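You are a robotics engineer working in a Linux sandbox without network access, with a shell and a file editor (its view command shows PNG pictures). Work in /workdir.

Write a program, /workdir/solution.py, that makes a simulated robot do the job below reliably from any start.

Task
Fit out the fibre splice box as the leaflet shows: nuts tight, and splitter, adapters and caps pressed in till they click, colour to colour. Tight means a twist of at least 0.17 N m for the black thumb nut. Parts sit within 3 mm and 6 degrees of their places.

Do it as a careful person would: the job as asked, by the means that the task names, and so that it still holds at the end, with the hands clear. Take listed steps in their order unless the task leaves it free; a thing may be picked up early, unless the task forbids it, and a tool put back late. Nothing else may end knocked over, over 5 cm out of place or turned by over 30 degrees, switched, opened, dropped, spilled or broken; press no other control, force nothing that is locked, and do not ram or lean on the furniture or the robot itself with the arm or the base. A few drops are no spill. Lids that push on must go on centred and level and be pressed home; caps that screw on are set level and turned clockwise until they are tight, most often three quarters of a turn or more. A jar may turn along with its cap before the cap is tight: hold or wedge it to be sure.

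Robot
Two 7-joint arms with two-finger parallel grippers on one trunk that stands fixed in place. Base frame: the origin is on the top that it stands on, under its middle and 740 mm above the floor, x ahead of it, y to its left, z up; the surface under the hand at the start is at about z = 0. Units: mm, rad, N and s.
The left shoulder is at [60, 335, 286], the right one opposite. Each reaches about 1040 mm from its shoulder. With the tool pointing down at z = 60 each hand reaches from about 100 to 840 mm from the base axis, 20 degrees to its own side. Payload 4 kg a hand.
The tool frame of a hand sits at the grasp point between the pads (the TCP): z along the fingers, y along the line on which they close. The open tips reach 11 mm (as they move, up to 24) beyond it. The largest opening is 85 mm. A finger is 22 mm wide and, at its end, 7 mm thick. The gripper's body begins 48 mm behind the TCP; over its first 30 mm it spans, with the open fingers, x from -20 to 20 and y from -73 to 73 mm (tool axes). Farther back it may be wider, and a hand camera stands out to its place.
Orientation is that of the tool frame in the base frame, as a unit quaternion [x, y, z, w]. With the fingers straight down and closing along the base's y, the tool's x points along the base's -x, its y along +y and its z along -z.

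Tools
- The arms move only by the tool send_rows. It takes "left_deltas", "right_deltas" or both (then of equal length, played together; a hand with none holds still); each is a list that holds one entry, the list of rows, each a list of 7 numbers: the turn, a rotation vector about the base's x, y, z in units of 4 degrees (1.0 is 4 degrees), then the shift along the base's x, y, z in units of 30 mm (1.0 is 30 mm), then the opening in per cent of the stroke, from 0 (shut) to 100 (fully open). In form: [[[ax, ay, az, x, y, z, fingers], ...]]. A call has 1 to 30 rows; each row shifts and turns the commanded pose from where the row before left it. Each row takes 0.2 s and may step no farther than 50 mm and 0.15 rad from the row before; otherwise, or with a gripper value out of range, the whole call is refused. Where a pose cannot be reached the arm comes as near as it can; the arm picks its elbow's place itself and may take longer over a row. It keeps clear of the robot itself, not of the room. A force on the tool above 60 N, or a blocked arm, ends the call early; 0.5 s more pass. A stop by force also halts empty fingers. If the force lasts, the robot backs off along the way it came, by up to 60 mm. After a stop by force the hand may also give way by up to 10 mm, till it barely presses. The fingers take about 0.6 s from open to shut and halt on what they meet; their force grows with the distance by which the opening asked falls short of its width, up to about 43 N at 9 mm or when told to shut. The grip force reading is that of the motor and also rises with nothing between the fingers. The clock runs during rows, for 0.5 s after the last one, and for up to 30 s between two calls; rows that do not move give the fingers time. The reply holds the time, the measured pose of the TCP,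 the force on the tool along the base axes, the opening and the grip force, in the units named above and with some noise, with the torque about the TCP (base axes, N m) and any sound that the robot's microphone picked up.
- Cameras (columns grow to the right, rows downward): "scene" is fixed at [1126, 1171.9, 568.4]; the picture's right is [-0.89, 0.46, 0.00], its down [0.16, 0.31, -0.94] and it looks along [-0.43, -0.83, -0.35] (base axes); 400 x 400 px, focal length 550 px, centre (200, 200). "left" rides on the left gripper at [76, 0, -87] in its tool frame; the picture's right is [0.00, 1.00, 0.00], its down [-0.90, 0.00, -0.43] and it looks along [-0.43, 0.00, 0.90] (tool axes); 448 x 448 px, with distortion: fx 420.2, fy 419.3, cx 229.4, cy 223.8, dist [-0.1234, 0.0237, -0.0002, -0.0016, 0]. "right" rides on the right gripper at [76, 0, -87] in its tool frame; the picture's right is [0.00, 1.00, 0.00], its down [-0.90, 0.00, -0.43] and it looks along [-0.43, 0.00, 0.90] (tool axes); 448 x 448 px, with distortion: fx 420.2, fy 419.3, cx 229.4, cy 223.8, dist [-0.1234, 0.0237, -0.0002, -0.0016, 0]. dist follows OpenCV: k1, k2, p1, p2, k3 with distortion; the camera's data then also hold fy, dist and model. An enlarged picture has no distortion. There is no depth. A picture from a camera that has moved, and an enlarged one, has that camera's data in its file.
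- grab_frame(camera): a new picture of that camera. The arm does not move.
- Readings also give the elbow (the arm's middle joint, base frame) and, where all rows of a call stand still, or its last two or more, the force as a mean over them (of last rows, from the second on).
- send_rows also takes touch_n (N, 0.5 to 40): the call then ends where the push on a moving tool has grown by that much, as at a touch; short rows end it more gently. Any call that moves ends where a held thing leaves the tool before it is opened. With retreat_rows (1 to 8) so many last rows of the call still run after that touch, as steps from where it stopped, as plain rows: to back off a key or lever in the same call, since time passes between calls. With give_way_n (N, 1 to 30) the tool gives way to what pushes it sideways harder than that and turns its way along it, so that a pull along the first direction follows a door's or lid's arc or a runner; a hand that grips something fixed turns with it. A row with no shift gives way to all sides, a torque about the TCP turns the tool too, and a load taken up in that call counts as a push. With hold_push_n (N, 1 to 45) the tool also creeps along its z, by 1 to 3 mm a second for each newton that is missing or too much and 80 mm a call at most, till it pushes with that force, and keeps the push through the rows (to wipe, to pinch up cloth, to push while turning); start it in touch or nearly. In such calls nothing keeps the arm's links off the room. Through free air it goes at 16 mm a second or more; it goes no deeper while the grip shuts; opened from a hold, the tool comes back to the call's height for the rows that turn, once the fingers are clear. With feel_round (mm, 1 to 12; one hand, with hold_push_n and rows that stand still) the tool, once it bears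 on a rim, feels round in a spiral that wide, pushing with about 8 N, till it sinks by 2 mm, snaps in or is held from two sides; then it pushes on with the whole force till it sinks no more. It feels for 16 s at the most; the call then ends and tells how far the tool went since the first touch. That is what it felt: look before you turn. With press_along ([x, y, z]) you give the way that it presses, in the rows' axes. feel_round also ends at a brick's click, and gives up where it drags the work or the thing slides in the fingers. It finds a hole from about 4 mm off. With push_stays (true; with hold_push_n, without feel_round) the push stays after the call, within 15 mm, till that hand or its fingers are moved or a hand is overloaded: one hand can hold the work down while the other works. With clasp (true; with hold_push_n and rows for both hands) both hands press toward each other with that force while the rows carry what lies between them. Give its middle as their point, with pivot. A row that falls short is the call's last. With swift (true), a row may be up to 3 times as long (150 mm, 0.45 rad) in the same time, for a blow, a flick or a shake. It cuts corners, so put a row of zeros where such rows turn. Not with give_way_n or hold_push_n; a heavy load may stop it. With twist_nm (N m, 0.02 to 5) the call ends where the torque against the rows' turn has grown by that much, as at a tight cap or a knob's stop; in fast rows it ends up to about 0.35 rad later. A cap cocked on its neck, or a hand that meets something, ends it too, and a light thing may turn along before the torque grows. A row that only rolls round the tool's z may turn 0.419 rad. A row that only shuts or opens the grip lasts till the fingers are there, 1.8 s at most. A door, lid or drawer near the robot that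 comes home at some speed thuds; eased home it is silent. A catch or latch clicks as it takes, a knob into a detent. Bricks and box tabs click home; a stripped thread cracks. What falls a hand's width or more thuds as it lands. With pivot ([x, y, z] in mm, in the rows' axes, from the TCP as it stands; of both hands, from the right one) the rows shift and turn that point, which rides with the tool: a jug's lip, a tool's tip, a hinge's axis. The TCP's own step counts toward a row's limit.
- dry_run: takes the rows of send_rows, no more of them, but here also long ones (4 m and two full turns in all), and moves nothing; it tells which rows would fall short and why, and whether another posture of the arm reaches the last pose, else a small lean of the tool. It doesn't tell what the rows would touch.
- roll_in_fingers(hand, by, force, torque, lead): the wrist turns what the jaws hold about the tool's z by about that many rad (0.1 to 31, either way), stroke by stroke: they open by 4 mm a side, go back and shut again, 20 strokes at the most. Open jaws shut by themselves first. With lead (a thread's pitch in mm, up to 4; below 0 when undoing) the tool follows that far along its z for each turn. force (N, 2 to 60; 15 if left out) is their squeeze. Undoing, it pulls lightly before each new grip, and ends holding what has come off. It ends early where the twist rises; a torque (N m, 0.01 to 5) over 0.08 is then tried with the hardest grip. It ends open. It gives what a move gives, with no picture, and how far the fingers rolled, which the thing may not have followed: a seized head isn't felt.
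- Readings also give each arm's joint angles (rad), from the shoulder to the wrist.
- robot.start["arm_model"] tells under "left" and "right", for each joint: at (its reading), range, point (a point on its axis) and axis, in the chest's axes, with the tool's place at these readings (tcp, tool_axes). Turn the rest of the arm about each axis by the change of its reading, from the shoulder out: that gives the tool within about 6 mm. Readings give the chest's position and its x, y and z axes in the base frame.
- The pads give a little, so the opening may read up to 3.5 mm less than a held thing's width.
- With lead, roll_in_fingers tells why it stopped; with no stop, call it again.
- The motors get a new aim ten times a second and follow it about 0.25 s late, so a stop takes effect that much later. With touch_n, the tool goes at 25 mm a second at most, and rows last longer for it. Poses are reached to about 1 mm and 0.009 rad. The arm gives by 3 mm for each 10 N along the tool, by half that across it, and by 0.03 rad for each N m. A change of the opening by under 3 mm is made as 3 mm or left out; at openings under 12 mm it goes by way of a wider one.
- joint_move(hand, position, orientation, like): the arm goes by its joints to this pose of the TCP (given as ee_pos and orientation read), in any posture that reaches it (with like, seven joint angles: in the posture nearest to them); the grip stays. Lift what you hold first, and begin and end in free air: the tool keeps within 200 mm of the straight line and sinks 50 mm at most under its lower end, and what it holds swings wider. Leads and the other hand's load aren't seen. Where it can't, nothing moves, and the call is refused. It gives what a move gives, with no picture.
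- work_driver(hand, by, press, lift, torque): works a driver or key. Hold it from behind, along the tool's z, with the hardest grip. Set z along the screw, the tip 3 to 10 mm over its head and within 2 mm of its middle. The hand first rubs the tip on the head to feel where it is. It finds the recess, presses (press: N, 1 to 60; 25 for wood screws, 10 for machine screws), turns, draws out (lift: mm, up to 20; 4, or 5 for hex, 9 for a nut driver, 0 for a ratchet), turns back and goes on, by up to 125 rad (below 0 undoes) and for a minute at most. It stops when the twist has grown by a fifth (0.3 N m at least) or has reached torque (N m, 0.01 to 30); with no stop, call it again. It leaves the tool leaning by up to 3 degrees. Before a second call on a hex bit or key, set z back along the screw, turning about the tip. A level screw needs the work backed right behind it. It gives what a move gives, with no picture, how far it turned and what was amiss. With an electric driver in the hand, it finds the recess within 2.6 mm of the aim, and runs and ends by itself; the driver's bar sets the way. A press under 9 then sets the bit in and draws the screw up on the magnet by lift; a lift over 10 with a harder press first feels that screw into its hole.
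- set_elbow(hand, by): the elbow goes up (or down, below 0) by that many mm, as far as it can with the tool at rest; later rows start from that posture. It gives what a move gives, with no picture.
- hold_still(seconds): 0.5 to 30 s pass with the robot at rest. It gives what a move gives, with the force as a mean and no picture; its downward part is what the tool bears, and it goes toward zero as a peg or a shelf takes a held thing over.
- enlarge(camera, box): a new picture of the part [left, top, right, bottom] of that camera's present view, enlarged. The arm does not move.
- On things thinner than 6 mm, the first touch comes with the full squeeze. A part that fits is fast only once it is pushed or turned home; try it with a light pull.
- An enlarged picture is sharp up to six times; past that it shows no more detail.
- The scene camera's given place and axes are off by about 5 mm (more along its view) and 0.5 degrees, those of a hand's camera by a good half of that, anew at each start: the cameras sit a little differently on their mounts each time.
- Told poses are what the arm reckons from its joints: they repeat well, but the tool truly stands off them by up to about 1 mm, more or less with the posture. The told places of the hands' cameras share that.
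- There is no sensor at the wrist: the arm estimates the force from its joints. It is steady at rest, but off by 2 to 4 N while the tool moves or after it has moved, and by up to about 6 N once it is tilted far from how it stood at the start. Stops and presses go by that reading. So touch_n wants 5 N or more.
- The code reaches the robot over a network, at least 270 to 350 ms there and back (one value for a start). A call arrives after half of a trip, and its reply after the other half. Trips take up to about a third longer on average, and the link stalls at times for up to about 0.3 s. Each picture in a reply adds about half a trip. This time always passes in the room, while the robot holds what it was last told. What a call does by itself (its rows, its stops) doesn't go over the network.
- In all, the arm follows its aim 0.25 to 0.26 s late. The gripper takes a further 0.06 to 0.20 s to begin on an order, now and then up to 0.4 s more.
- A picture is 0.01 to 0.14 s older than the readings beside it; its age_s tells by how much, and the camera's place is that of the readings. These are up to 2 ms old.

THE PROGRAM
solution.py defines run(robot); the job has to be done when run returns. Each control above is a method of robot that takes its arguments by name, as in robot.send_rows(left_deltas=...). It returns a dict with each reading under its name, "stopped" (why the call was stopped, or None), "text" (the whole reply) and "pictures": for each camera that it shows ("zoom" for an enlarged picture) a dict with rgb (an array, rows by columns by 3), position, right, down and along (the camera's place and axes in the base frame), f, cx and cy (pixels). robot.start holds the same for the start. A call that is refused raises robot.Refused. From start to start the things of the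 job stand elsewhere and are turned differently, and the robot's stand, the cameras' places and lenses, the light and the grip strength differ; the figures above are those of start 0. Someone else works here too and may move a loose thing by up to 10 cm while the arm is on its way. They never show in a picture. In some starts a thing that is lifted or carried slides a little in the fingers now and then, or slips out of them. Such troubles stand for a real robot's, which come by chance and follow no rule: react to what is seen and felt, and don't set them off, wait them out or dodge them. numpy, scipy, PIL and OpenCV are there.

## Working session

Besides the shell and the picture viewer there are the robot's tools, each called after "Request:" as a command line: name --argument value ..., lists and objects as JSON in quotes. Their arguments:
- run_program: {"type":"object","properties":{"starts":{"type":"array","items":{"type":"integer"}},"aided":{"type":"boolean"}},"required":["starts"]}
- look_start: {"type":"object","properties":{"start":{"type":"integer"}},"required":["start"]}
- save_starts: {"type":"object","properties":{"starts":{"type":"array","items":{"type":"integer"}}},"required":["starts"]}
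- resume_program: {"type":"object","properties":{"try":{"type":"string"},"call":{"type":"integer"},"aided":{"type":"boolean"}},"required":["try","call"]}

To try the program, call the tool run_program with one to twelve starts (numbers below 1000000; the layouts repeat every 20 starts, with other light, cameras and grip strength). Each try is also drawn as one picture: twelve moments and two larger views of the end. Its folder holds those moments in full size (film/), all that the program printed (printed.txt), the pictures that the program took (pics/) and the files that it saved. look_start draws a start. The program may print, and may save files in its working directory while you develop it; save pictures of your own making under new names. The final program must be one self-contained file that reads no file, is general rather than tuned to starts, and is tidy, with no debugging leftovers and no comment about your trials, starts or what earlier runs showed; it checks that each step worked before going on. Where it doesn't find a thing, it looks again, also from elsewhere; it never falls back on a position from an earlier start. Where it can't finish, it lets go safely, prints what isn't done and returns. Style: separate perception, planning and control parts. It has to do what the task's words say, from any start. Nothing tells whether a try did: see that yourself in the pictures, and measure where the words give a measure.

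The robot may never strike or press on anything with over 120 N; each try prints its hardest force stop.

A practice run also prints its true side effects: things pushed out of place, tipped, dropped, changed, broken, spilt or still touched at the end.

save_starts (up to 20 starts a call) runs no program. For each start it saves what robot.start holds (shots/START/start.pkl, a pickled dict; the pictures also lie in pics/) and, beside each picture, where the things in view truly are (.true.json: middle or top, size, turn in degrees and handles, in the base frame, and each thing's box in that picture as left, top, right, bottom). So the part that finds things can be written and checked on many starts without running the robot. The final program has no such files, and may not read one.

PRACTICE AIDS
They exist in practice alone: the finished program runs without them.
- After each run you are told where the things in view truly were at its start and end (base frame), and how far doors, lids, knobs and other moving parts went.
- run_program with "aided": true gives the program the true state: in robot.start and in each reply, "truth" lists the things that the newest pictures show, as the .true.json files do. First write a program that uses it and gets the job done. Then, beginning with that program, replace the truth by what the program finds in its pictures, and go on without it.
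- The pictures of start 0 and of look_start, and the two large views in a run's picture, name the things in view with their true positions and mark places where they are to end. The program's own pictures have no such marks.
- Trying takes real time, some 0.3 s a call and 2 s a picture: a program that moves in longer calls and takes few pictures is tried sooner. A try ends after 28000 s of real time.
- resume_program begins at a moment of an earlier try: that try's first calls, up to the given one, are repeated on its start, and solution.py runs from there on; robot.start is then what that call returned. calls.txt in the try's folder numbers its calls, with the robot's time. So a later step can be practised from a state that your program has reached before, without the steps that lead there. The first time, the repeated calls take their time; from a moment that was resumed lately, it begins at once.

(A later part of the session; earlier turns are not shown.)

```bash
cd /workdir && sed -n 330,640p src/20_perception.py
```

```text
            x, y, _ = np.moveaxis(apply(turn("z", -yaw), grid), -1, 0)
            score = 1
            for image, xs, ys in patches:
                kernel = ((x >= xs[0]) & (x <= xs[1]) & (y >= ys[0]) & (y <= ys[1])).astype(np.float32)
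                score = score * (0.1 + cv2.filter2D(image, -1, kernel / kernel.sum(), borderType=cv2.BORDER_CONSTANT))
            row, column = np.unravel_index(score.argmax(), score.shape)
            if score[row, column] > best[0]:
                best = (score[row, column], shift(self.XS[column], self.YS[row], 0) @ turn("z", yaw))
        return best[1], best[0] ** (1 / len(patches)) - 0.1


def find_board(table, box):
    """The leaflet's board: a long plain patch with bare table in front of it and at its ends."""
    plain, bare = table.without(box, table.plain), table.bare.astype(np.float32)
    patches = [(plain, (-25, 0), (-210, -100)), (plain, (-25, 0), (-100, 100)), (plain, (-25, 0), (100, 210)),
               (bare, (0, 12), (-210, 0)), (bare, (0, 12), (0, 210)), (bare, (-10, 10), (212, 232)), (bare, (-10, 10), (-232, -212))]
    pose, share = table.search(patches, np.arange(-90, 90, 3))
    pose, share = table.search(patches, heading(pose[:3, 0]) + np.arange(-2, 2.1, 0.5))
    return Thing(BOARD, pose) if share > 0.45 else None


def find_rack(table, views, box, board):
    plain, bare = table.without(box, table.plain), table.bare.astype(np.float32)
    plain = table.without(board, plain) if board else plain
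    patches = [(plain, xs, span(16)) for xs in ((-122, -75), (-75, 75), (75, 122))]
    patches += [(bare, span(110), (19, 28)), (bare, span(110), (-28, -19))]
    pose, share = table.search(patches, np.arange(0, 180, 3))
    return fit(views, Thing(RACK, pose), ON_TABLE, reaches=(5, 3, 2, 1))[0] if share > 0.5 else None


# ---- Finding the loose parts ----

def likeness(view, thing, patch=None, hidden=None):
    """How well the picture's colours agree with the thing, from 0 to 1.

    Pixels of the mask `patch` that the thing leaves uncovered count against it."""
    pixels = view.project(apply(thing.pose, thing.shape.corners))
    side = 1.5 * np.ptp(pixels, axis=0).max()
    low, zoom = (pixels.min(axis=0) + pixels.max(axis=0) - side) / 2, 96 / side
    columns, rows = (low[:, None] + np.arange(96) / zoom).round().astype(int)
    window = np.ix_(np.clip(rows, 0, view.size[1] - 1), np.clip(columns, 0, view.size[0] - 1))
    labels = view.labels[window]
    shown = (labels != HIDDEN) & (window[0] == rows[:, None]) & (window[1] == columns)
    if hidden is not None:
        shown &= hidden[window] == 0
    canvas, eye = np.zeros(labels.shape, np.uint8), apply(inverse(thing.pose), view.pose[:3, 3])
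    solids = sorted(thing.shape.solids, key=lambda solid: -solid.depth(eye[None])[0])
    up = thing.pose[2, :3]
    up = up if thing.shape.round else up * (np.abs(up) == np.abs(up).max())
    for number, solid in enumerate(solids, 1):
        corners = apply(thing.pose, solid.corners)
        if solid.colour == "metal":     # its flanks mirror whatever is around them
            view.paint(canvas, corners, 255, low, zoom)
            heights = solid.corners @ up
            corners = corners[heights >= heights.max() - 0.15 * np.ptp(heights)]
        view.paint(canvas, corners, number, low, zoom)
    shown &= canvas != 255
    canvas[canvas == 255] = 0
    weights = np.array([np.zeros(len(LABELS))] + [label_weights(solid.colour) for solid in solids])
    counted = (canvas > 0) if patch is None else (canvas > 0) | patch[window]
    return float(weights[canvas, labels][shown].sum() / max((counted & shown).sum(), 0.75 * (canvas > 0).sum(), 1))


def resting(shape, rest):
    """The shape's pose when it lies that way on the table, over the origin."""
    return raised(rest, -lowest(Thing(shape, rest)))


def yaws_of(shape, rest, step):
    return (0,) if shape.round and abs(rest[2, 2]) > 0.9 else range(0, 360, step)


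def plausibility(thing):
    """One for a part that lies as it usually does, and less for any other."""
    return 1 if thing.shape.rests[0][2, :3] @ thing.pose[2, :3] > 0.7 else 0.88


def key_mask(view, shape):
    """The pixels whose colour gives the shape away."""
    names = {SPLITTER: ("white", "grey", "orange"), COVER: ("white", "grey"),
             DRUM: ("black", "yellow", "orange")}.get(shape, (shape.solids[0].colour,))
    return np.isin(view.labels, [LABELS.index(name) for name in names])


def find_parts(view, shape, known):
    """Whatever might be this shape in the view, away from the known things, each with its merit."""
    hidden = cv2.dilate(view.cover(known), np.ones((3, 3)))
    patches, numbers = blobs(key_mask(view, shape) & (hidden == 0), 25)
    sides = np.sort(np.ptp(shape.corners if shape.solids[0].colour == "black" else shape.solids[0].corners, axis=0))
    found = []
    for _, _, number in patches:
        patch = numbers == number
        hull = cv2.convexHull(cv2.findNonZero(patch.astype(np.uint8)))[:, 0]
        area = cv2.contourArea(hull) / view.scale(view.cast(hull.mean(axis=0), 10)) ** 2
        if not 0.4 * sides[0] * sides[1] < area < 2 * sides[1] * sides[2]:
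            continue
        for rest in shape.rests:
            lying, yaws = resting(shape, rest), yaws_of(shape, rest, 6 if shape.radius > 50 else 15)
            moments = cv2.moments(view.cast(hull, 1.2 * lying[2, 3])[:, :2].astype(np.float32))
            x, y = moments["m10"] / moments["m00"], moments["m01"] / moments["m00"]
            guesses = [Thing(shape, shift(x, y, 0) @ turn("z", yaw) @ lying) for yaw in yaws]
            guess = max(guesses, key=lambda thing: likeness(view, thing, patch, hidden))
            if likeness(view, guess, patch, hidden) < 0.35:
                continue
            reach = min(8, 0.25 * shape.radius)
            guess = sweep(view, guess, (reach, reach, 0, 0, 0, (len(yaws) > 1) * reach / shape.radius), reach / 4, others=known)[0]
            thing, support = fit([view], guess, ON_TABLE, others=known, reaches=(2, 1.2, 0.7, 0.4))
            found.append((likeness(view, thing, patch, hidden) * (0.6 + 0.4 * support) * plausibility(thing), thing))
    return found


def take_stock(views, table, wanted, known):
    """Finds the wanted shapes lying on the table; a shape that is wanted twice is listed twice."""
    sightings = [(merit, thing, view) for view in views for shape in dict.fromkeys(wanted)
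                 for merit, thing in find_parts(view, shape, known) if table.bears(thing)]
    sightings.sort(key=lambda sighting: sighting[0])
    hidden = {view: view.cover([*known, view.gripper]) for view in views}
    rated = []
    for merit, thing, _ in sightings:
        agreeing = {view: other_merit for other_merit, other, view in sightings
                    if other.shape is thing.shape and distance(other.pose, thing.pose) < 14 and abs(other.pose[2, 3] - thing.pose[2, 3]) < 0.7}
        corners = apply(thing.pose, thing.shape.corners)
        clear = [view for view in views if not view.sample(hidden[view], corners, 1).any()] or list(agreeing)
        rated.append((sum(agreeing.get(view, 0) for view in clear) / (len(clear) + 0.2) + 0.05 * merit, thing, list(agreeing)))
    stock, wanted = [], list(wanted)
    for merit, thing, seen_in in sorted(rated, key=lambda entry: -entry[0]):
        if merit > 0.3 and thing.shape in wanted and all(distance(thing.pose, other.pose) > 15 for other in stock):
            stock.append(fit(seen_in, thing, ON_TABLE, others=known, reaches=(3, 2, 1.5))[0])
            wanted.remove(thing.shape)
    return stock


def top_evidence(view, thing, others):
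    """Above zero if the side that is taken for the thing's top looks like it, and below zero if it does not."""
    shape, top = thing.shape, thing.shape.corners[:, 2].max()
    facing = unit(view.pose[:3, 3] - apply(thing.pose, (0, 0, top))) @ thing.pose[:3, 2]
    labels = np.where(view.cover(others), HIDDEN, view.labels)
    if shape.hollow:
        brightness = np.where(labels == HIDDEN, np.nan, view.tones[0])
        rim, inside = (view.sample(brightness, apply(thing.pose, circle(shape.hollow + k, 0, 0, top).points), np.nan) for k in (1.4, -1.8))
        scores = (0.15 + inside - rim)[~np.isnan(inside - rim)]
    else:
        colour, points = shape.face
        labels = view.sample(labels, apply(thing.pose, points), HIDDEN)
        scores = label_weights(colour)[labels[labels != HIDDEN]] - 0.2
    return facing * scores.mean() if facing > 0.08 and len(scores) > 15 else 0


def face_up(views, thing, others=()):
    """The thing itself, or the thing turned over if the views show its top on the other side."""
    if not (thing.shape.face or thing.shape.hollow):
        return thing
    return max((thing, thing.at(thing.pose @ UPSIDE_DOWN)), key=lambda option: sum(top_evidence(view, option, others) for view in views))


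def look_alikes(thing):
    """The thing in its pose, and in those that are easily mistaken for it."""
    moves = {"adapter": [UPSIDE_DOWN], "splitter": [shift(4, 0, 0), shift(-4, 0, 0)]}.get(thing.shape.kind, [])
    return [thing] + [thing.at(thing.pose @ move) for move in moves]


def recognise(views, expected, known):
    """The part as close views show it, lying on the table about where it is expected, or None."""
    shape, place = expected.shape, expected.pose[:3, 3]
    sightings = [pair for view in views for pair in find_parts(view, shape, known)
                 if np.linalg.norm(pair[1].pose[:2, 3] - place[:2]) < 12 + 0.4 * shape.radius]
    best, best_merit = None, 0.45
    for _, sighting in sorted(sightings, key=lambda pair: -pair[0])[:4]:
        for guess in look_alikes(face_up(views, sighting)):
            thing, support = fit(views, guess, slack((10, 10, 0.7), (0.3, 0.3, 20)), others=known, reaches=(2, 1.2, 0.7, 0.4, 0.25))
            merit = np.mean([likeness(view, thing, key_mask(view, shape) & (view.cover(known) == 0)) for view in views])
            merit *= (0.5 + 0.5 * support) * plausibility(thing)
            if merit > best_merit:
                best, best_merit = face_up(views, thing), merit
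    return best


# ---- Finding a part that has fallen, in whatever pose ----

def expected_colours(view, known):
    """For each colour of the known things, the pixels in which it should show."""
    nearest, colours = np.full(view.labels.shape, math.inf), np.full(view.labels.shape, "", object)
    for thing in known:
        local = inverse(thing.pose)
        for solid in thing.shape.solids:
            rows, columns = np.nonzero(view.cover([Thing(Shape("", [solid]), thing.pose)]))
            entries = solid.entries(apply(local, view.pose[:3, 3]), apply(local, view.cast(np.c_[columns, rows], 0)))
            front = entries < nearest[rows, columns] + 1e-4
            nearest[rows[front], columns[front]], colours[rows[front], columns[front]] = entries[front], solid.colour
    return {colour: colours == colour for colour in AGREEMENT}


class Leftover(View):
    """A view in which the known things are blanked out, so that only what lies on them or among them is left.

    The box's floor is bluish, in light and in shade, which tells it from the black and the metal parts."""
    labels = None

    def __init__(self, view, known):
        labels, expected = view.labels.copy(), expected_colours(view, known)
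        (brightness, hue), scale = view.tones, view.scale(view.cast(view.size / 2, 0))
        warmth = cv2.GaussianBlur(hue[..., 0] - hue[..., 1], (0, 0), max(1, 0.5 * scale))
        floor = expected.pop("floor") & np.isin(labels, (TABLE, WHITE, GREY, BLACK))
        if floor.sum() > 300:
            bare = floor & (warmth <= np.percentile(warmth[floor], 70))
            bright, warm = (tone - np.median(tone[bare]) for tone in (brightness, warmth))
            labels[floor] = np.select([warm + 0.06 * bright > 0.08, warm - 0.025 * bright > 0.04], [WHITE, BLACK], TABLE)[floor]
            labels[expected["white"] & (labels == BLACK) & (bright > -0.1)] = HIDDEN
        margin = np.ones((2 * math.ceil(0.5 * scale) + 1,) * 2)
        for colour, area in expected.items():
            labels[(cv2.dilate(area.astype(np.uint8), margin) > 0) & (label_weights(colour)[view.labels] > 0)] = HIDDEN
        vars(self).update(vars(view), labels=labels)


def likely_places(views, masks, shape, place, reach):
    """Up to three points about a place at which all the masks show a patch of the shape's size."""
    steps = np.arange(-reach, reach + 1, 4)
    points = np.stack(np.meshgrid(place[0] + steps, place[1] + steps, np.arange(6, 90, 4)), axis=-1).reshape(-1, 3)
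    votes, size = 0, 0.4 * min(shape.radius, 50)
    for view, mask in zip(views, masks):
        middle, surround = (cv2.GaussianBlur(mask.astype(np.float32), (0, 0), k * size * view.scale(place)) for k in (1, 3))
        votes = votes + view.sample(middle - surround, points) / len(views)
    for _ in range(3):
        if votes.max() > 0.06:
            best = points[votes.argmax()]
            votes[np.linalg.norm(points[:, :2] - best[:2], axis=1) < 1.5 * shape.radius] = 0
            yield best


def nudged(thing, step):
    pivot = shift(*thing.pose[:3, 3])
    return thing.at(pivot @ twist(step) @ inverse(pivot) @ thing.pose)


def climb(merit, thing, allowed, rounds):
    """Betters a thing's pose by drawing poses about it, each round more like the best ones of the round before."""
    draw, mean, spread = np.random.default_rng(0).multivariate_normal, np.zeros(6), np.eye(6)
    for _ in range(rounds):
        best = np.array(sorted(draw(mean, spread, 30), key=lambda step: -merit(nudged(thing, step * allowed)))[:6])
        mean, spread = best.mean(axis=0), 0.5 * spread + 0.5 * (best - mean).T @ (best - mean) / len(best)
    return nudged(thing, mean * allowed)


def find_fallen(views, shape, known, place, reach, guesses):
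    """The part within reach of a place or about one of the guesses, from views that look at it from different sides."""
    views, room = [Leftover(view, known) for view in views], Room(known)
    masks, size = [key_mask(view, shape) for view in views], 0.2 * shape.radius

    def agreement(thing):
        return np.mean([likeness(view, thing, mask) for view, mask in zip(views, masks)])

    def fitted(thing, tilt):
        thing, support = fit(views, thing, slack([3] * 3, (tilt, tilt, 20)), others=known, reaches=(3, 2, 1.2, 0.6))
        misfit = np.clip(abs(min(room.clearance(thing), lowest(thing))) - 1.5, 0, 6) + max(0, -3 - lowest(thing))
        return (agreement(thing) + support) / 2 - 0.02 * misfit + 0.03 * (tilt < 1), thing, tilt

    guesses = list(guesses)
    for point, rest in itertools.product(likely_places(views, masks, shape, place, reach), shape.rests):
        turned = [Thing(shape, shift(*point) @ turn("z", yaw) @ rest) for yaw in yaws_of(shape, rest, 15)]
        guesses.append(climb(agreement, max(turned, key=agreement), slack([size] * 3, (0, 0, 10)), 4))
    found = []
    for guess in sorted(guesses, key=agreement)[-4:]:
        leaning = climb(agreement, guess, slack([0.7 * size] * 3, (20, 20, 10)), 12)
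        found += [fitted(option, tilt) for thing, tilt in ((guess, 0.3), (leaning, 10)) for option in look_alikes(face_up(views, thing))]
    found = sorted(found, key=itemgetter(0))[-4:]
    for step in np.random.default_rng(0).normal(size=(12, 6)):
        found = [max((merit, thing, tilt), fitted(nudged(thing, step * slack([0.3 * size] * 3, (tilt, tilt, 5))), tilt), key=itemgetter(0))
                 for merit, thing, tilt in found]
    merit, thing, _ = max(found, key=itemgetter(0), default=(0, None, 0))
    if merit < 0.42:
        return None
    return thing.at(thing.pose @ UPSIDE_DOWN) if shape.reversible and thing.pose[2, 2] < 0 else face_up(views, thing)


def reconsider(views, lying, expected, others, reach):
    """Looks for a part in any pose, if it was not found `lying` on the table or may be leaning on something."""
    views = [*expected.seen_in, *views]
    if len(views) < 2 or (lying and Room(others).clearance(lying) > 3):
        return lying
    fallen = find_fallen(views, expected.shape, others, expected.pose[:3, 3], reach, [lying or expected])
    if fallen is None or (lying and not has_slid(lying, fallen, 3)):
        return lying
    return replace(fallen, seen_in=tuple(views[:3]))


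# ---- Checking a part in the fingers or on its seat ----

def fit_held(view, thing, tool):
    """The held part as the hand's own camera shows it, or None. Only a large part's depth can be told from one view."""
    axes, fits = tool[:3, :3], []
    for slide in [(0, 0), (3, 0), (-3, 0), (6, 0), (-6, 0)] + [(0, 4.5)] * (thing.shape.radius > 50):
        guess = sweep(view, thing.at(shift(*axes[:, ::2] @ slide) @ thing.pose), slack((1.5, 2.5, 0), (0, 0, 1.5)), 0.5, axes)[0]
        fits.append(fit([view], guess, slack((1.5, 1, 0.4), (0.4, 2, 1)), axes, reaches=(1, 0.7, 0.4, 0.25)))
    matt = thing.shape.solids[0].colour != "metal"
    found, support = max(fits, key=lambda pair: pair[1] + matt * likeness(view, pair[0]) - 0.03 * distance(pair[0].pose, thing.pose))
    return face_up([view], found) if support > 0.35 else None


def has_slid(before, after, tolerance):
    """Whether a part has moved by more than so many mm, or tipped by twice as many degrees."""
    tilt = angle_between(before.pose[:3, 2], after.pose[:3, 2])
    return distance(before.pose, after.pose) > tolerance or min(tilt, 180 - tilt) > 2 * tolerance


def is_on_seat(view, seated, others):
    thing, support = fit([view], seated, slack((0.7, 0.7, 1), (0.5, 0.5, 1)), others=others, reaches=(2, 1.2, 0.7, 0.4))
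    return support > 0.4 and likeness(view, thing) > 0.62 and distance(thing.pose, seated.pose) < 2.5
```

```bash
cd /workdir && cat dev/lg.sh; cat dev/debug.py | head -150; cat dev/x_drop.py; cat dev/ed.py
```

```text
#!/bin/bash
# lg.sh RUN FROM TO : log lines between call numbers
f=$(ls -d /workdir/runs/$1* | head -1)/log.txt
awk -v a=${2:-0} -v b=${3:-99999} '{ if ($1 ~ /^[0-9]+$/) n=$1; if (n>=a && n<=b) print }' $f | sed -e 's/the force on the tool changed by as much as was asked; the commanded pose now lies on the row.s line, as far along as the tool got/TOUCH/' -e "s/'press_along': \[0, 0, -1\]//" -e 's/ (right hand)//; s/ (left hand)//' | cut -c1-${W:-330}

# ---- dev only ----
import pickle as _pk, time as _tm, traceback as _tb, builtins as _bi
_LOG=open('log.txt','w'); _CALLS=[0]; _CAP=[2000]; _T0=_tm.time()
np.set_printoptions(precision=2,suppress=True,linewidth=200)
def _log(*a): _bi.print(*a,file=_LOG,flush=True)
def print(*a):
    _log("##",*a)
    import sys
    if sys.exc_info()[1] is not None and not isinstance(sys.exc_info()[1],Trouble): _log(_tb.format_exc()); _bi.print("BUG")
    if not str(a[0]).startswith(' '): _bi.print(_CALLS[0],*a)
def _ps(p): return f'({p[0,3]:.1f},{p[1,3]:.1f},{p[2,3]:.1f} y{heading(p[:3,0]):.1f} z{p[:3,2].round(2)})'
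_TRUE=[]
def _true(t,far=150):
    if not _TRUE: return ''
    T=_TRUE[0]; T=T['things'] if isinstance(T,dict) else T
    w=t.shape.name.split()
    return [('TRUE',x['centre'],x['yaw'],x.get('tilt')) for x in T if all(a in x['name'] for a in w) and np.linalg.norm(np.subtract(x['centre'],t.pose[:3,3]))<far]
class _Proxy:
    def __init__(s,r): s._r=r; s.start=r.start; s.Refused=r.Refused
    def __getattr__(s,name):
        def f(**k):
            _CALLS[0]+=1
            if _CALLS[0]>_CAP[0] or _tm.time()-_T0>5000: raise RuntimeError('dev cap')
            r=getattr(s._r,name)(**k)
            if 'truth' in r: _TRUE[:]=[r['truth']]
            if name=='enlarge': return r
            if name=='dry_run':
                if 'every row' not in r['text']: _log(_CALLS[0],'dry',r['text'])
                return r
            if name=='roll_in_fingers' and 'fingers rolled' not in r: _log('KEYS',list(r)); r['fingers rolled']=float(r['text'].split('fingers rolled:')[1].split()[0])
            h=k.get('hand') or ('left' if 'left_deltas' in k else 'right')
            extra=[l for l in r['text'].split('\n') if not l.startswith(('left_','right_','chest','clock','truth')) and 'joints allow' not in l]
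            n=len(k[h+'_deltas'][0]) if h+'_deltas' in k else name
            _log(_CALLS[0],f"{r['clock']:.0f}s",h[0],n,{a:b for a,b in k.items() if 'deltas' not in a and a!='hand'} or '',r[h+'_ee_pos'],'F',r[h+'_wrist_force'],'gap',r[h+'_finger_gap'],r[h+'_grip_force'],*extra,*(['Q',r[h+'_joint angles']] if r[h+'_joint angles'][1]<0.1 or name=='joint_move' else []))
            return r
        return f
_send=Arm.send
def _send2(self,poses,*a,**k):
    r=_send(self,poses,*a,**k); e=untwist(self.pose@inverse(poses[-1])); _log('      err',(self.pose-poses[-1])[:3,3].round(1),np.degrees(e[3:]).round(1),'elbow',self.reading('elbow').round(),'sag',round(self.reach.elbow_height(self.pose)-self.reading('elbow')[2]),'lean',round(angle_between(self.pose[:3,2],-Z)),'link',_link(self)); return r
_BOARD=[]
def _link(arm):
    if not _BOARD: return 999
    e,w=arm.reading('elbow'),apply(arm.pose,(0,0,-arm.reach.hand))
    return round(_BOARD[-1].query(np.r_[np.linspace(arm.reach.shoulder,e,20),np.linspace(e,w,20)])[0].min())
Arm.send=_send2
_look=Arm.look
def _look2(self,points=None):
    v=_look(self,points); v.n=_CALLS[0]
    _pk.dump(dict(rgb=cv2.imencode('.jpg',v.rgb.astype(np.uint8),[cv2.IMWRITE_JPEG_QUALITY,98,cv2.IMWRITE_JPEG_SAMPLING_FACTOR,cv2.IMWRITE_JPEG_SAMPLING_FACTOR_444])[1],told=v.told,f=v.focal,c=v.centre,cor=v.camera.correction,hue=v.camera.table_hue,tool=v.gripper.pose,gap=self.grip.width-1 if self.grip else self.gap,hand=self.hand),_VF); _pk.dump(v.n,_VF); _VF.flush()
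    return v
_VF=open('views.pk','wb'); Arm.look=_look2
_FF=open('fits.pk','wb')
def _wrap(name,show):
    g=globals()[name]
    def f(*a,**k):
        r=g(*a,**k); show(r,*a,**k); return r
    globals()[name]=f
def _rec(tag,views,before,after,others=()):
    _pk.dump((tag,[v.n for v in views],before.shape.name,before.pose,after.pose if after else None,[(t.shape.name,t.pose) for t in others]),_FF); _FF.flush()
def _d(a,b,axes):
    e=untwist(inverse(frame(axes,a.pose[:3,3]))@b.pose@inverse(a.pose)@frame(axes,a.pose[:3,3])); return f'{e[:3].round(1)} {np.degrees(e[3:]).round(1)}'
def _s1(r,views,t,known,*a): _log('   recognise',[v.n for v in views],t.shape.name,t.pose[:3,3].round(1),r and _ps(r.pose),_true(t)); _rec('rec',views,t,r,known)
def _s4(r,views,shape,known,place,reach,g):
    rival=g[0]
    t=Thing(shape,shift(*place)); _log('   fallen',[v.n for v in views],shape.name,place.round(),reach,rival and _ps(rival.pose),'->',r and _ps(r.pose),_true(t,400)); _rec(f'fallen{reach}',views,t,r,known)
_wrap('find_fallen',_s4)
_wrap('find_board',lambda r,*a: r and _BOARD.append(cKDTree(Room([r]).points)))
def _s2(r,v,t,tool,*a): _log('   held',v.n,r and _d(t,r,tool[:3,:3]),r and f'moved {distance(t.pose,r.pose):.1f} {angle_between(t.pose[:3,2],r.pose[:3,2]):.1f}',r and _ps(r.pose),_true(t)); _rec('held',[v],t,r)
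def _s3(r,*a): _log('   stock',[v.n for v in a[0]],len(r),[(t.shape.name,t.pose[:3,3].round().tolist()) for t in r]); _pk.dump([(t.shape.name,t.pose) for t in list(r)+list(a[3])],open(f'stock{_CALLS[0]}.pk','wb'))
_wrap('recognise',_s1); _wrap('fit_held',_s2); _wrap('take_stock',_s3)
_wrap('learn_mount',lambda r,c,*a:_log('   camera',untwist(c.correction)*[1,1,1,57.3,57.3,57.3],r and _ps(r.pose)))
_fit=fit
def fit(views,thing,*a,**k):
    r=_fit(views,thing,*a,**k); who=_tb.extract_stack(limit=2)[0].name
    if who=='<genexpr>': who=_tb.extract_stack(limit=3)[0].name+'*'
    if who in('measure_box','hand_over','fit_held','fit_held*','is_on_seat'):
        _log('     fit',who,views[0].n,_d(thing,r[0],np.eye(3)),f'support {r[1]:.2f}',f'like {likeness(views[0],r[0]):.2f}' if who[0] in 'hi' else '')
        if who[:3]!='fit': _rec(who,views,thing,r[0],k.get('others',()))
    return r
_run=run
def run(robot):
    t=_tm.time()
    try: _run(_Proxy(robot))
    except Exception: _log(_tb.format_exc()); _bi.print(_tb.format_exc()[-600:])
    _log('real',round(_tm.time()-t),'cpu',round(_tm.process_time()))
_put=Job.put
def _put2(self,arm,step):
    _put(self,arm,step); print('  DONE',step.shape.name,round(float(arm.readings['clock'])))
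Job.put=_put2
_drag=Job.drag_free
def _drag2(self,thing):
    d=next(drags(thing,self.reaches,self.room(without=thing)),None); _log('## DRAG',thing.shape.name,_ps(thing.pose),'box',apply(inverse(self.box.pose),thing.pose[:3,3]).round(),d and (d[0],_ps(d[1]),d[2].round())); _drag(self,thing)
Job.drag_free=_drag2
_sight=Job.sight
def _sight2(self,thing,step):
    p=_sight(self,thing,step); _log('   pick',p.hand,'MAKESHIFT'*p.grip.makeshift,'w',p.grip.width,'play',p.opening-p.grip.width,'cost',round(p.grip.cost,1),_ps(p.tool)); return p
Job.sight=_sight2

# ---- dev only: drop parts on purpose to practise the recovery ----
import random as _rd
_CAP[0]=2600
_R=_rd.Random(); _STATE=dict(n=0,job=None,step=None)
_glide=Arm.glide
def _glide2(self,poses):
    job=_STATE['job']
    if self.shape and len(poses)>=8 and _STATE['step'] is not job.steps[0] and not job.other(self).shape:
        p={'cassette':0.12,'cover':0.25}.get(self.shape.kind,0.4)
        if _R.random()<p:
            _STATE['step']=job.steps[0]
            over=[k for k,q in enumerate(poses[:-3]) if (np.abs(apply(inverse(job.box.pose),q[:3,3])[:2])<(135,100)).all()]
            k=_R.choice(over) if over and _R.random()<0.85 else _R.randrange(2,len(poses)-3)
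            a=max(0,k-12)
            if a: self.send(poses[:a])
            rows=self.rows(poses[a:k+4]); 
            for row in rows[self.hand+'_deltas'][0][k-a:]: row[6]=min(100,100*(self.grip.width+12)/FULL_GAP)
            at=poses[k+1]@inverse(self.grip.tool)
            _log('## DROP',self.shape.name,_ps(at),'speed',round(distance(poses[k+1],poses[k])*5),'box',apply(inverse(job.box.pose),at[:3,3]).round())
            self.call('send_rows',**rows); self.aim=poses[k+3]; self.send([self.aim]*3)
    _glide(self,poses)
Arm.glide=_glide2
PATIENCE=6
_work=Job.work
def _work2(self):
    _STATE['job']=self; _R.seed(int(self.arms['left'].lens['rgb'].sum()))
    while self.steps:
        _work(self)
        if self.steps:
            s=self.steps.pop(0); print('SKIP',s.shape.name); self.begun=False; self.spoilt=[]
            if s.shape.kind in('cassette','cover') or self.table is None: break
            if s.shape.kind=='adapter': self.steps=[t for t in self.steps if t.shape.name!=s.shape.name.replace('adapter','cap')]
            try: self.recover()
            except Trouble: break
Job.work=_work2
P,L,C,S='/workdir/src/20_perception.py','/workdir/src/30_planning.py','/workdir/src/40_control.py','/workdir/src/10_shapes.py'
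D='/workdir/dev/debug.py'
def sub(f,a,b):
    s=open(f).read(); assert s.count(a)==1,(f,a,s.count(a)); open(f,'w').write(s.replace(a,b))
def cut(f,a,b,new):
    """replace from the start of a up to (not including) b"""
    s=open(f).read(); assert s.count(a)==1,(a,s.count(a)); i=s.index(a); j=s.index(b,i+len(a)) if b else len(s); open(f,'w').write(s[:i]+new+s[j:])
```

```bash
cd /workdir && W=200 dev/lg.sh 027_start161 640 860 | grep -v "err \[\|fit fit\| dry " | cut -c1-190 | head -150
```

```text
642 1517s l 3  [502.1, 393.7, 203.8] F [0.1, 1.1, -0.6] gap 38.1 0.2
643 1520s l 10  [470.3, 479.8, 320.6] F [1.7, 0.5, 0.7] gap 38.1 0.1
645 1524s r 15  [487.5, 172.0, 190.8] F [-0.1, 3.8, -3.7] gap 13.6 36.6
646 1528s r 13  [449.0, -1.4, 190.8] F [-0.5, 2.2, -3.5] gap 13.6 36.8
## DROP green adapter (420.0,-135.0,119.1 y122.8 z[-0.  0.  1.]) speed 65 box [-24. -64. 119.]
647 1532s r 16  [420.4, -135.4, 125.1] F [-0.3, 3.1, -0.6] gap 25.5 0.1 heard: thud
648 1533s r 3  [420.4, -135.5, 125.1] F [-0.2, 3.3, -0.6] gap 0.0 29.7
## Trying again: the green adapter left the fingers.
650 1536s r 3  [420.9, -135.3, 125.0] F [-0.2, 3.9, -1.8] gap 25.9 0.0
652 1537s r 2  [420.4, -135.0, 137.5] F [0.9, 2.8, -2.4] gap 25.9 0.1
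     fit measure_box 653 [-0.1  0.4 -0.1] [ 0. -0. -0.] support 0.97 
     fit is_on_seat 653 [ 0.5  0.1 -0.4] [ 0. -0. -0.] support 0.22 like 0.49
     fit is_on_seat 653 [ 0.4  0.  -0.3] [-0.  0. -0.] support 0.14 like 0.43
     fit is_on_seat 653 [-0.3 -0.4  0.3] [ 0.1 -0.1  0. ] support 0.19 like 0.38
655 1541s r 9  [449.0, -145.2, 240.4] F [-2.0, 0.1, -3.2] gap 85.0 0.1
658 1546s r 15  [425.3, -105.4, 239.8] F [1.2, 2.0, -2.5] gap 85.0 0.1
661 1552s r 23  [425.5, -163.8, 239.9] F [0.6, 2.6, -1.0] gap 85.0 0.1
   stock [656, 659, 662] 0 []
   fallen [656, 659, 662] green adapter [ 421. -135.   20.] 160 (420.6,-135.0,20.0 y0.0 z[0. 0. 1.]) -> None [('TRUE', [143.0, -257.0, 12.0], 12.0, 90)]
664 1561s r 20  [470.3, -479.3, 319.2] F [0.8, 2.0, -2.3] gap 85.0 0.1
666 1564s l 11  [419.3, 119.5, 340.3] F [0.4, 1.9, 1.2] gap 85.0 0.0
669 1568s l 11  [519.9, 0.3, 340.0] F [0.5, -0.4, -0.6] gap 85.0 0.0
672 1572s l 11  [560.2, 400.1, 339.7] F [-0.5, 0.5, 0.4] gap 85.0 0.0
675 1575s l 5  [469.8, 479.9, 320.5] F [-1.8, 0.3, 0.3] gap 85.0 0.1
677 1578s r 11  [420.0, -119.2, 340.1] F [-0.2, 2.1, -3.3] gap 85.0 0.0
680 1582s r 11  [519.8, 0.3, 339.8] F [0.8, 2.6, -1.1] gap 85.0 0.0
683 1586s r 11  [560.2, -400.1, 339.5] F [0.5, 2.2, -1.1] gap 85.0 0.0
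   stock [667, 670, 673, 678, 681, 684] 7 [('yellow cap', [576.0, 245.0, 8.0]), ('blue cap', [699.0, -23.0, 8.0]), ('green cap', [374.0, 259.0, 9.0]), ('red cap', [345.0, 135.0, 8.0]), ('yel
686 1592s r 5  [469.9, -479.6, 320.2] F [-1.3, 1.8, -1.3] gap 85.0 0.0
692 1600s r 21  [181.2, -259.7, 122.5] F [1.3, 1.7, -1.0] gap 85.0 0.1
695 1602s r 4  [235.5, -231.1, 87.6] F [-0.2, 0.2, -1.5] gap 85.0 0.1
   recognise [693, 696] green adapter [ 151.4 -252.6   12.3] (143.0,-256.2,11.4 y-168.4 z[-0.2   0.98 -0.  ]) [('TRUE', [143.0, -257.0, 12.0], 12.0, 90)]
698 1609s r 22  [469.6, -480.7, 320.1] F [0.7, 1.7, -0.6] gap 85.0 0.0
707 1615s r 12  [201.9, -279.6, 106.8] F [-0.2, 1.1, -1.3] gap 85.0 0.1
   recognise [708] green adapter [ 143.  -256.2   11.4] (143.2,-256.7,11.7 y-168.3 z[-0.2   0.98 -0.  ]) [('TRUE', [143.0, -257.0, 12.0], 12.0, 90)]
710 1619s r 12  [468.9, -480.1, 319.8] F [1.5, 2.4, -2.4] gap 85.0 0.0
   pick right  w 35 play 14 cost 7.8 (154.6,-254.3,33.4 y11.6 z[-0.49 -0.1  -0.87])
## Trying again: the right hand found no way to [ 179. -249.   77.].
719 1626s l 11  [389.7, 99.7, 339.6] F [-0.4, 1.3, -1.0] gap 85.0 0.0
722 1630s l 14  [339.9, 30.1, 340.2] F [1.1, 1.8, 1.5] gap 85.0 0.1
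725 1633s l 8  [589.8, 30.1, 339.6] F [0.4, 0.3, 0.3] gap 85.0 0.1
728 1637s l 9  [599.2, 300.7, 340.1] F [0.0, 0.7, 0.3] gap 85.0 0.1
731 1641s l 10  [449.5, 330.4, 340.0] F [0.1, 0.8, 1.5] gap 85.0 0.0
734 1644s l 6  [469.9, 480.3, 319.9] F [-0.3, 2.2, 1.2] gap 85.0 0.0
736 1647s r 11  [390.1, -100.0, 339.7] F [1.6, 0.4, -1.2] gap 85.0 0.1
739 1651s r 14  [340.1, -30.0, 339.9] F [-0.4, 0.9, -2.3] gap 85.0 0.0
742 1655s r 8  [589.9, -30.7, 339.3] F [-0.3, 1.5, -2.3] gap 85.0 0.0
745 1658s r 8  [600.4, -300.0, 340.3] F [1.3, 2.3, -1.6] gap 85.0 0.1
748 1662s r 10  [449.7, -330.4, 339.5] F [3.1, 2.5, -1.3] gap 85.0 0.1
   stock [720, 723, 726, 729, 732, 737, 740, 743, 746, 749] 7 [('blue cap', [699.0, -24.0, 9.0]), ('yellow cap', [576.0, 245.0, 9.0]), ('red cap', [346.0, 135.0, 9.0]), ('green cap', [376.0,
751 1670s r 6  [469.4, -480.2, 320.9] F [1.3, 2.4, -1.5] gap 85.0 0.0
762 1680s r 23  [234.6, -245.1, 87.5] F [2.0, 1.9, -1.5] gap 85.0 0.0
765 1683s r 4  [176.8, -264.6, 122.8] F [2.5, 1.5, -1.2] gap 85.0 0.0
   recognise [763, 766] green adapter [ 148.1 -253.1   12.3] (143.3,-256.5,11.8 y-168.3 z[-0.2   0.98 -0.  ]) [('TRUE', [143.0, -257.0, 12.0], 12.0, 90)]
768 1690s r 23  [471.5, -481.2, 321.2] F [-1.0, 2.5, -2.0] gap 85.0 0.1
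777 1697s l 16  [290.7, -123.8, 159.4] F [0.6, 1.5, 1.0] gap 85.0 0.0
778 1699s l 6  [219.1, -276.9, 97.9] F [0.1, 1.2, -0.2] gap 85.0 0.0
   recognise [779] green adapter [ 143.3 -256.5   11.8] (143.0,-257.2,11.5 y-167.9 z[-0.21  0.98  0.  ]) [('TRUE', [143.0, -257.0, 12.0], 12.0, 90)]
   pick left  w 35 play 14 cost 4.0 (143.0,-257.2,30.8 y12.1 z[-0.  0. -1.])
786 1704s l 2  [207.1, -273.5, 95.2] F [0.3, 1.0, -0.5] gap 49.3 0.1
787 1706s l 7  [143.0, -257.6, 81.4] F [-0.6, 2.0, 1.5] gap 49.3 0.2
788 1707s l 2  [143.3, -257.0, 58.9] F [-0.4, 0.6, 0.4] gap 49.3 0.0
789 1710s l 8 {'touch_n': 8} [143.1, -257.0, 30.1] F [-0.1, 1.2, 0.7] gap 49.3 0.0
790 1711s l 1  [143.1, -257.3, 30.6] F [0.2, 1.4, 0.1] gap 34.6 36.7
   held 791 [ 0.8 -0.3  0.1] [ 0.1 -1.1 -0.2] moved 0.9 0.2 (143.8,-256.7,11.5 y-167.7 z[-0.21  0.98  0.  ]) [('TRUE', [143.0, -257.0, 12.0], 12.0, 90)]
792 1714s l 4  [143.2, -256.6, 85.9] F [-0.4, 0.8, 2.0] gap 34.6 37.1
830 1731s l 3  [142.6, -257.5, 85.5] F [-0.4, 2.2, 0.7] gap 34.6 37.0
831 1732s l 3  [142.1, -258.0, 50.4] F [0.3, 0.9, 0.7] gap 34.6 36.9
832 1738s l 11 {'touch_n': 6} [142.5, -257.9, 30.5] F [0.8, 0.0, 2.7] gap 34.6 37.2 stopped in row 11: TOUCH
833 1739s l 1  [142.4, -258.0, 30.4] F [0.6, -0.2, 2.1] gap 46.9 0.1
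836 1742s l 4  [141.9, -258.2, 84.8] F [-1.2, 0.7, -0.2] gap 46.9 0.2
## Trying again: the left hand found no way to [470. 480. 320.].
851 1749s l set_elbow {'by': 85.60954758267246} [141.8, -258.2, 84.6] F [-0.4, -0.5, 0.0] gap 46.9 0.0
```

```bash
cd /workdir && W=260 dev/lg.sh 027_start161 684 900 | grep "dry \|##" | cut -c1-250 | awk 'NR<14 || (NR>50 && NR<80)'
```

```text
687 dry left hand would fall short: row 19, 20, 21, 22, 23, 24 (row 19: the arm would meet the other arm; short by 14.0 mm and 0.0 rad; no clear posture reaches the last pose from here; it does with the tool turned by [-0.244, 0.07, 0.0] rad about th
688 dry left hand would fall short: row 19, 20, 21, 22, 23, 24, 25, 26 (row 19: the arm would meet the other arm; short by 20.0 mm and 0.0 rad; no clear posture reaches the last pose from here; it does with the tool turned by [-0.244, 0.07, 0.0] rad 
689 dry left hand would fall short: row 21, 22, 23, 24, 25, 26, 27, 28, 29, 30 (row 21: the arm would meet the other arm; short by 33.0 mm and 0.0 rad; no clear posture reaches the last pose from here; it does with the tool turned by [-0.244, 0.07, 0
699 dry left hand would fall short: row 19, 20, 21, 22, 23, 24, 25, 26 (row 19: the arm would meet the other arm; short by 26.0 mm and 0.017 rad; no clear posture reaches the last pose from here; it does with the tool turned by [-0.227, 0.14, 0.0] ra
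700 dry left hand would fall short: row 20, 21, 22, 23, 24, 25, 26, 27, 28, 29, 30 (row 20: the arm would meet the other arm; short by 6.0 mm and 0.0 rad; no clear posture reaches the last pose from here; it does with the tool turned by [-0.227, 0.14
701 dry left hand would fall short: row 21, 22, 23, 24, 25, 26 (row 21: the arm would meet the other arm; short by 17.0 mm and 0.0 rad; another posture of the arm reaches the last pose)
702 dry left hand would fall short: row 21, 22, 25, 26, 27, 28, 29 (row 21: the arm would meet the other arm; short by 11.0 mm and 0.017 rad; another posture of the arm reaches the last pose)
703 dry left hand would fall short: row 21, 22, 23, 24, 25, 26 (row 21: the arm would meet the other arm; short by 35.0 mm and 0.0 rad; no clear posture reaches the last pose from here; it does with the tool turned by [-0.227, 0.14, 0.0] rad about th
704 dry left hand would fall short: row 21, 22, 23, 24, 25, 26, 27, 28, 29 (row 21: the arm would meet the other arm; short by 26.0 mm and 0.052 rad; no clear posture reaches the last pose from here; it does with the tool turned by [-0.227, 0.14, 0.0
711 dry left hand would fall short: row 19, 20, 21, 22, 23, 24, 25, 26 (row 19: the arm would meet the other arm; short by 26.0 mm and 0.017 rad; no clear posture reaches the last pose from here; it does with the tool turned by [-0.227, 0.14, 0.0] ra
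712 dry left hand would fall short: row 20, 21, 22, 23, 24, 25, 26, 27, 28, 29, 30 (row 20: the arm would meet the other arm; short by 6.0 mm and 0.0 rad; no clear posture reaches the last pose from here; it does with the tool turned by [-0.227, 0.14
713 dry left hand would fall short: row 21, 22, 23, 24, 25, 26 (row 21: the arm would meet the other arm; short by 18.0 mm and 0.0 rad; another posture of the arm reaches the last pose)
714 dry left hand would fall short: row 21, 22, 25, 26, 27, 28, 29 (row 21: the arm would meet the other arm; short by 11.0 mm and 0.017 rad; another posture of the arm reaches the last pose)
809 dry left hand would fall short: row 1, 2, 3, 4, 5 (row 1: the arm would meet the other arm; short by 9.0 mm and 0.0 rad; another posture of the arm reaches the last pose)
810 dry left hand would fall short: row 1, 2, 3, 4, 5 (row 1: the arm would meet the other arm; short by 21.0 mm and 0.0 rad; another posture of the arm reaches the last pose)
811 dry left hand would fall short: row 1, 2, 3, 4, 5, 6, 7, 8 (row 1: the arm would meet the other arm; short by 9.0 mm and 0.0 rad; another posture of the arm reaches the last pose)
812 dry left hand would fall short: row 1, 2, 3, 4, 5, 6, 7 (row 1: the arm would meet the other arm; short by 21.0 mm and 0.0 rad; another posture of the arm reaches the last pose)
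813 dry left hand would fall short: row 1, 2, 3, 4, 5 (row 1: the arm would meet the other arm; short by 9.0 mm and 0.0 rad; another posture of the arm reaches the last pose)
814 dry left hand would fall short: row 1, 2, 3, 4, 5 (row 1: the arm would meet the other arm; short by 21.0 mm and 0.0 rad; another posture of the arm reaches the last pose)
815 dry left hand would fall short: row 1, 2, 3, 4, 5, 6, 7, 8 (row 1: the arm would meet the other arm; short by 9.0 mm and 0.0 rad; another posture of the arm reaches the last pose)
816 dry left hand would fall short: row 1, 2, 3, 4, 5, 6, 7, 8 (row 1: the arm would meet the other arm; short by 21.0 mm and 0.0 rad; another posture of the arm reaches the last pose)
817 dry left hand would fall short: row 1, 2, 3, 4, 5 (row 1: the arm would meet the other arm; short by 9.0 mm and 0.0 rad; another posture of the arm reaches the last pose)
818 dry left hand would fall short: row 1, 2, 3, 4, 5 (row 1: the arm would meet the other arm; short by 21.0 mm and 0.0 rad; another posture of the arm reaches the last pose)
819 dry left hand would fall short: row 1, 2, 3, 4, 5, 6, 7, 8 (row 1: the arm would meet the other arm; short by 9.0 mm and 0.0 rad; another posture of the arm reaches the last pose)
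820 dry left hand would fall short: row 1, 2, 3, 4, 5, 6, 7, 8 (row 1: the arm would meet the other arm; short by 21.0 mm and 0.0 rad; another posture of the arm reaches the last pose)
821 dry left hand would fall short: row 1, 2, 3, 4, 5 (row 1: the arm would meet the other arm; short by 9.0 mm and 0.0 rad; another posture of the arm reaches the last pose)
822 dry left hand would fall short: row 1, 2, 3, 4, 5 (row 1: the arm would meet the other arm; short by 21.0 mm and 0.0 rad; another posture of the arm reaches the last pose)
823 dry left hand would fall short: row 1, 2, 3, 4, 5, 6, 7, 8 (row 1: the arm would meet the other arm; short by 9.0 mm and 0.0 rad; another posture of the arm reaches the last pose)
824 dry left hand would fall short: row 1, 2, 3, 4, 5, 6, 7, 8 (row 1: the arm would meet the other arm; short by 21.0 mm and 0.0 rad; another posture of the arm reaches the last pose)
825 dry left hand would fall short: row 1, 2, 3, 4, 5 (row 1: the arm would meet the other arm; short by 9.0 mm and 0.0 rad; another posture of the arm reaches the last pose)
826 dry left hand would fall short: row 1, 2, 3, 4, 5 (row 1: the arm would meet the other arm; short by 21.0 mm and 0.0 rad; another posture of the arm reaches the last pose)
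827 dry left hand would fall short: row 1, 2, 3, 4, 5, 6, 7, 8 (row 1: the arm would meet the other arm; short by 9.0 mm and 0.0 rad; another posture of the arm reaches the last pose)
828 dry left hand would fall short: row 1, 2, 3, 4, 5, 6, 7 (row 1: the arm would meet the other arm; short by 21.0 mm and 0.0 rad; another posture of the arm reaches the last pose)
834 dry left hand would fall short: row 2 (row 2: the arm would meet the robot's body; short by 9.0 mm and 0.0 rad; no clear posture reaches the last pose from here; it does with the tool turned by [-0.14, -0.227, 0.0] rad about the base axes)
837 dry left hand would fall short: row 4, 5, 6, 7, 8, 9, 10, 11, 12, 13, 14 (row 4: the arm would meet the robot's body; short by 3.0 mm and 0.14 rad; no clear posture reaches the last pose from here; it does with the tool turned by [-0.227, 0.14, 0
838 dry left hand would fall short: row 1, 2, 3, 4, 6, 7, 8, 9, 10, 11, 12, 13, 14, 15, 16, 17, 18 (row 1: the arm would meet the other arm; short by 45.0 mm and 0.0 rad; no clear posture reaches the last pose from here; it does with the tool turned 
839 dry left hand would fall short: row 1, 2, 3, 4, 5, 6, 7, 8, 9, 10, 11, 12, 13, 14, 15, 16, 17, 18, 19, 20, 21 (row 1: the arm would meet the other arm; short by 35.0 mm and 0.0 rad; no clear posture reaches the last pose from here; it does with t
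840 dry left hand would fall short: row 1, 2, 3, 4, 5, 6, 7, 8, 9, 10, 11, 12, 13, 14, 15, 16, 17, 18, 19, 20, 21, 22, 23, 24 (row 1: the arm would meet the other arm; short by 44.0 mm and 0.0 rad; no clear posture reaches the last pose from here; it
841 dry left hand would fall short: row 1 (row 1: the arm would meet the other arm; short by 29.0 mm and 0.017 rad; another posture of the arm reaches the last pose)
842 dry left hand would fall short: row 1, 2, 3, 4, 5 (row 1: the arm would meet the other arm; short by 45.0 mm and 0.0 rad; another posture of the arm reaches the last pose)
843 dry left hand would fall short: row 1, 2, 3, 4, 5, 6, 7, 8 (row 1: the arm would meet the other arm; short by 35.0 mm and 0.0 rad; another posture of the arm reaches the last pose)
844 dry left hand would fall short: row 1, 2, 3, 4, 5, 6, 7, 8, 9, 10, 11 (row 1: the arm would meet the other arm; short by 44.0 mm and 0.0 rad; another posture of the arm reaches the last pose)
```

```bash
cd /workdir && W=230 dev/lg.sh 027_start176 175 360 | grep -v "err \[\|fit fit\| dry " | grep -v "gap 85" | cut -c1-230 | head -80
```

```text
175 314s r 2  [291.6, -343.0, 55.3] F [0.3, -0.9, -0.1] gap 64.0 0.0
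176 317s r 8 {'touch_n': 8} [287.9, -344.1, 28.0] F [-1.9, -1.9, 0.5] gap 64.0 0.0
177 319s r 1  [288.0, -344.2, 28.1] F [-1.3, -0.1, 1.8] gap 49.9 33.2
   held 178 [-0.6  0.1  0.1] [-0.1 -0.2  0.6] moved 0.6 0.2 (283.4,-345.4,1.6 y104.9 z[0. 0. 1.]) [('TRUE', [284.0, -345.0, 9.0], 105.0, 0)]
179 322s r 4  [287.9, -344.1, 83.1] F [-0.8, 0.0, -1.7] gap 49.9 33.4
181 325s r 10  [342.1, -220.3, 99.4] F [0.6, -1.5, 0.1] gap 49.9 33.6
## DROP cover (413.2,-47.0,96.8 y91.7 z[-0.  0.  1.]) speed 68 box [-12.  58.  97.]
182 329s r 16  [423.4, -34.7, 124.5] F [-2.0, -3.4, -0.5] gap 62.1 0.0
183 331s r 3  [423.4, -34.9, 124.7] F [-2.0, -3.4, -0.5] gap 0.0 27.3
## Trying again: the cover left the fingers.
185 335s r 15  [418.5, -34.0, 124.8] F [-1.0, -1.5, -1.0] gap 24.0 0.0
187 337s r 3  [417.6, -34.4, 163.1] F [-0.8, -1.0, -0.2] gap 24.0 0.0
     fit measure_box 188 [-0.  -0.  -0.1] [-0. -0.  0.] support 0.95 
     fit is_on_seat 188 [-0.5  0.4  1.1] [ 0.3 -0.4  0.2] support 0.47 like 0.06
   stock [191, 194, 197] 1 [('cover', [299.0, -77.0, 16.0])]
   recognise [202, 206] cover [298.7 -76.6  16.5] None [('TRUE', [295.0, -75.0, 11.0], 87.0, 148)]
   fallen [202, 206] cover [299. -77.  16.] 20 (298.7,-76.6,16.5 y-93.2 z[-0.53  0.03 -0.85]) -> (298.1,-76.9,16.4 y-93.1 z[-0.53  0.03 -0.85]) [('TRUE', [295.0, -75.0, 11.0], 87.0, 148)]
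   pick right  w 56 play 4.5 cost 0.0 (304.4,-77.3,38.0 y86.9 z[-0.53  0.03 -0.85])
209 376s r 3  [380.0, -81.6, 129.8] F [0.8, -1.9, -1.4] gap 60.5 0.1
210 378s r 7  [330.9, -78.7, 80.6] F [-2.5, -1.2, 1.0] gap 60.5 0.1
211 380s r 2  [319.1, -78.2, 61.9] F [-2.0, 0.0, -0.9] gap 60.5 0.0
212 382s r 8 {'touch_n': 8} [304.0, -76.8, 38.6] F [-4.1, -1.1, 2.3] gap 60.5 0.3
213 384s r 1  [305.0, -76.7, 37.9] F [-3.5, -0.8, -0.2] gap 0.0 25.3 stopped in row 1: the held thing left the tool; the commanded pose is now the measured one
## Trying again: the right arm stopped in row 1: the held thing left the tool; the commanded pose is now the measured one.
215 386s r 5  [350.6, -79.1, 112.1] F [-1.2, -1.0, -1.6] gap 0.0 25.2
217 390s r 13  [469.9, -480.6, 320.0] F [-2.0, -2.9, 0.4] gap 0.0 25.2
   stock [220, 223, 226, 231, 234, 237] 14 [('thumb nut', [460.0, 274.0, 7.0]), ('blue cap', [615.0, -22.0, 8.0]), ('thumb nut', [558.0, 350.0, 7.0]), ('green cap', [405.0, 254.0, 8.0]), ('drum', [657.0, -104.0, 13.0]), ('yellow c
   stock [240, 243, 246] 1 [('cover', [282.0, -79.0, 2.0])]
   fallen [240, 243, 246] cover [473. -31.  20.] 160 (282.5,-78.8,2.0 y89.3 z[ 0. -0.  1.]) -> (285.4,-73.8,6.0 y86.2 z[-0.  0.  1.]) [('TRUE', [285.0, -75.0, 11.0], 86.0, 148)]
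   fallen [240, 243, 246, 252] cover [285. -74.   6.] 20 (285.4,-73.8,6.0 y86.2 z[-0.  0.  1.]) -> (286.1,-74.6,7.2 y86.2 z[-0.  0.  1.]) [('TRUE', [285.0, -75.0, 11.0], 86.0, 148)]
   pick left  w 12 play 10 cost 0.0 (286.1,-74.5,35.3 y-93.8 z[ 0. -0. -1.])
255 491s l 4  [286.8, -74.4, 85.8] F [-1.0, 0.8, 2.2] gap 21.8 0.0
256 492s l 2  [285.9, -74.7, 63.3] F [-0.6, -0.5, 0.9] gap 21.8 0.1
257 495s l 8 {'touch_n': 8} [286.6, -75.0, 43.2] F [0.9, -0.1, 1.4] gap 21.8 0.4 stopped in row 7: TOUCH
## Trying again: the cover did not come between the fingers.
259 497s l 5  [285.8, -74.2, 124.7] F [-0.2, 0.3, -0.7] gap 21.8 0.1
261 501s l 16  [470.7, 480.1, 319.4] F [0.3, -0.7, 0.4] gap 21.8 0.1
   stock [264, 267, 270] 1 [('cover', [295.0, -77.0, 17.0])]
   recognise [275, 278] cover [295.3 -76.9  16.6] None [('TRUE', [290.0, -75.0, 9.0], 87.0, 180)]
   fallen [275, 278] cover [295. -77.  17.] 20 (295.3,-76.9,16.6 y86.8 z[ 0.53 -0.03 -0.85]) -> None [('TRUE', [290.0, -75.0, 9.0], 87.0, 180)]
## Trying again: the cover is not where it was.
   stock [284, 287, 290] 1 [('cover', [296.0, -77.0, 17.0])]
   recognise [295, 298] cover [296.  -76.8  16.6] None [('TRUE', [290.0, -75.0, 9.0], 87.0, 180)]
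   fallen [295, 298] cover [296. -77.  17.] 20 (296.0,-76.8,16.6 y86.8 z[ 0.53 -0.03 -0.85]) -> None [('TRUE', [290.0, -75.0, 9.0], 87.0, 180)]
## Trying again: the cover is not where it was.
   stock [306, 309, 312, 315, 318, 323, 326, 329, 332, 335] 14 [('green cap', [405.0, 254.0, 8.0]), ('blue cap', [615.0, -21.0, 8.0]), ('thumb nut', [459.0, 274.0, 7.0]), ('thumb nut', [556.0, 351.0, 7.0]), ('grommet', [599.0, 254
   stock [338, 341, 344] 1 [('cover', [296.0, -77.0, 17.0])]
   recognise [349, 352] cover [295.8 -76.7  16.6] None [('TRUE', [290.0, -75.0, 9.0], 87.0, 180)]
   fallen [349, 352] cover [296. -77.  17.] 20 (295.8,-76.7,16.6 y86.8 z[ 0.53 -0.03 -0.85]) -> None [('TRUE', [290.0, -75.0, 9.0], 87.0, 180)]
## Trying again: the cover is not where it was.
## SKIP cover
## Not done: thumb nut, thumb nut, drum, splitter, grommet, grommet, blue adapter, green adapter, red adapter, yellow adapter, blue cap, green cap, red cap, yellow cap
real 1239 cpu 234
```

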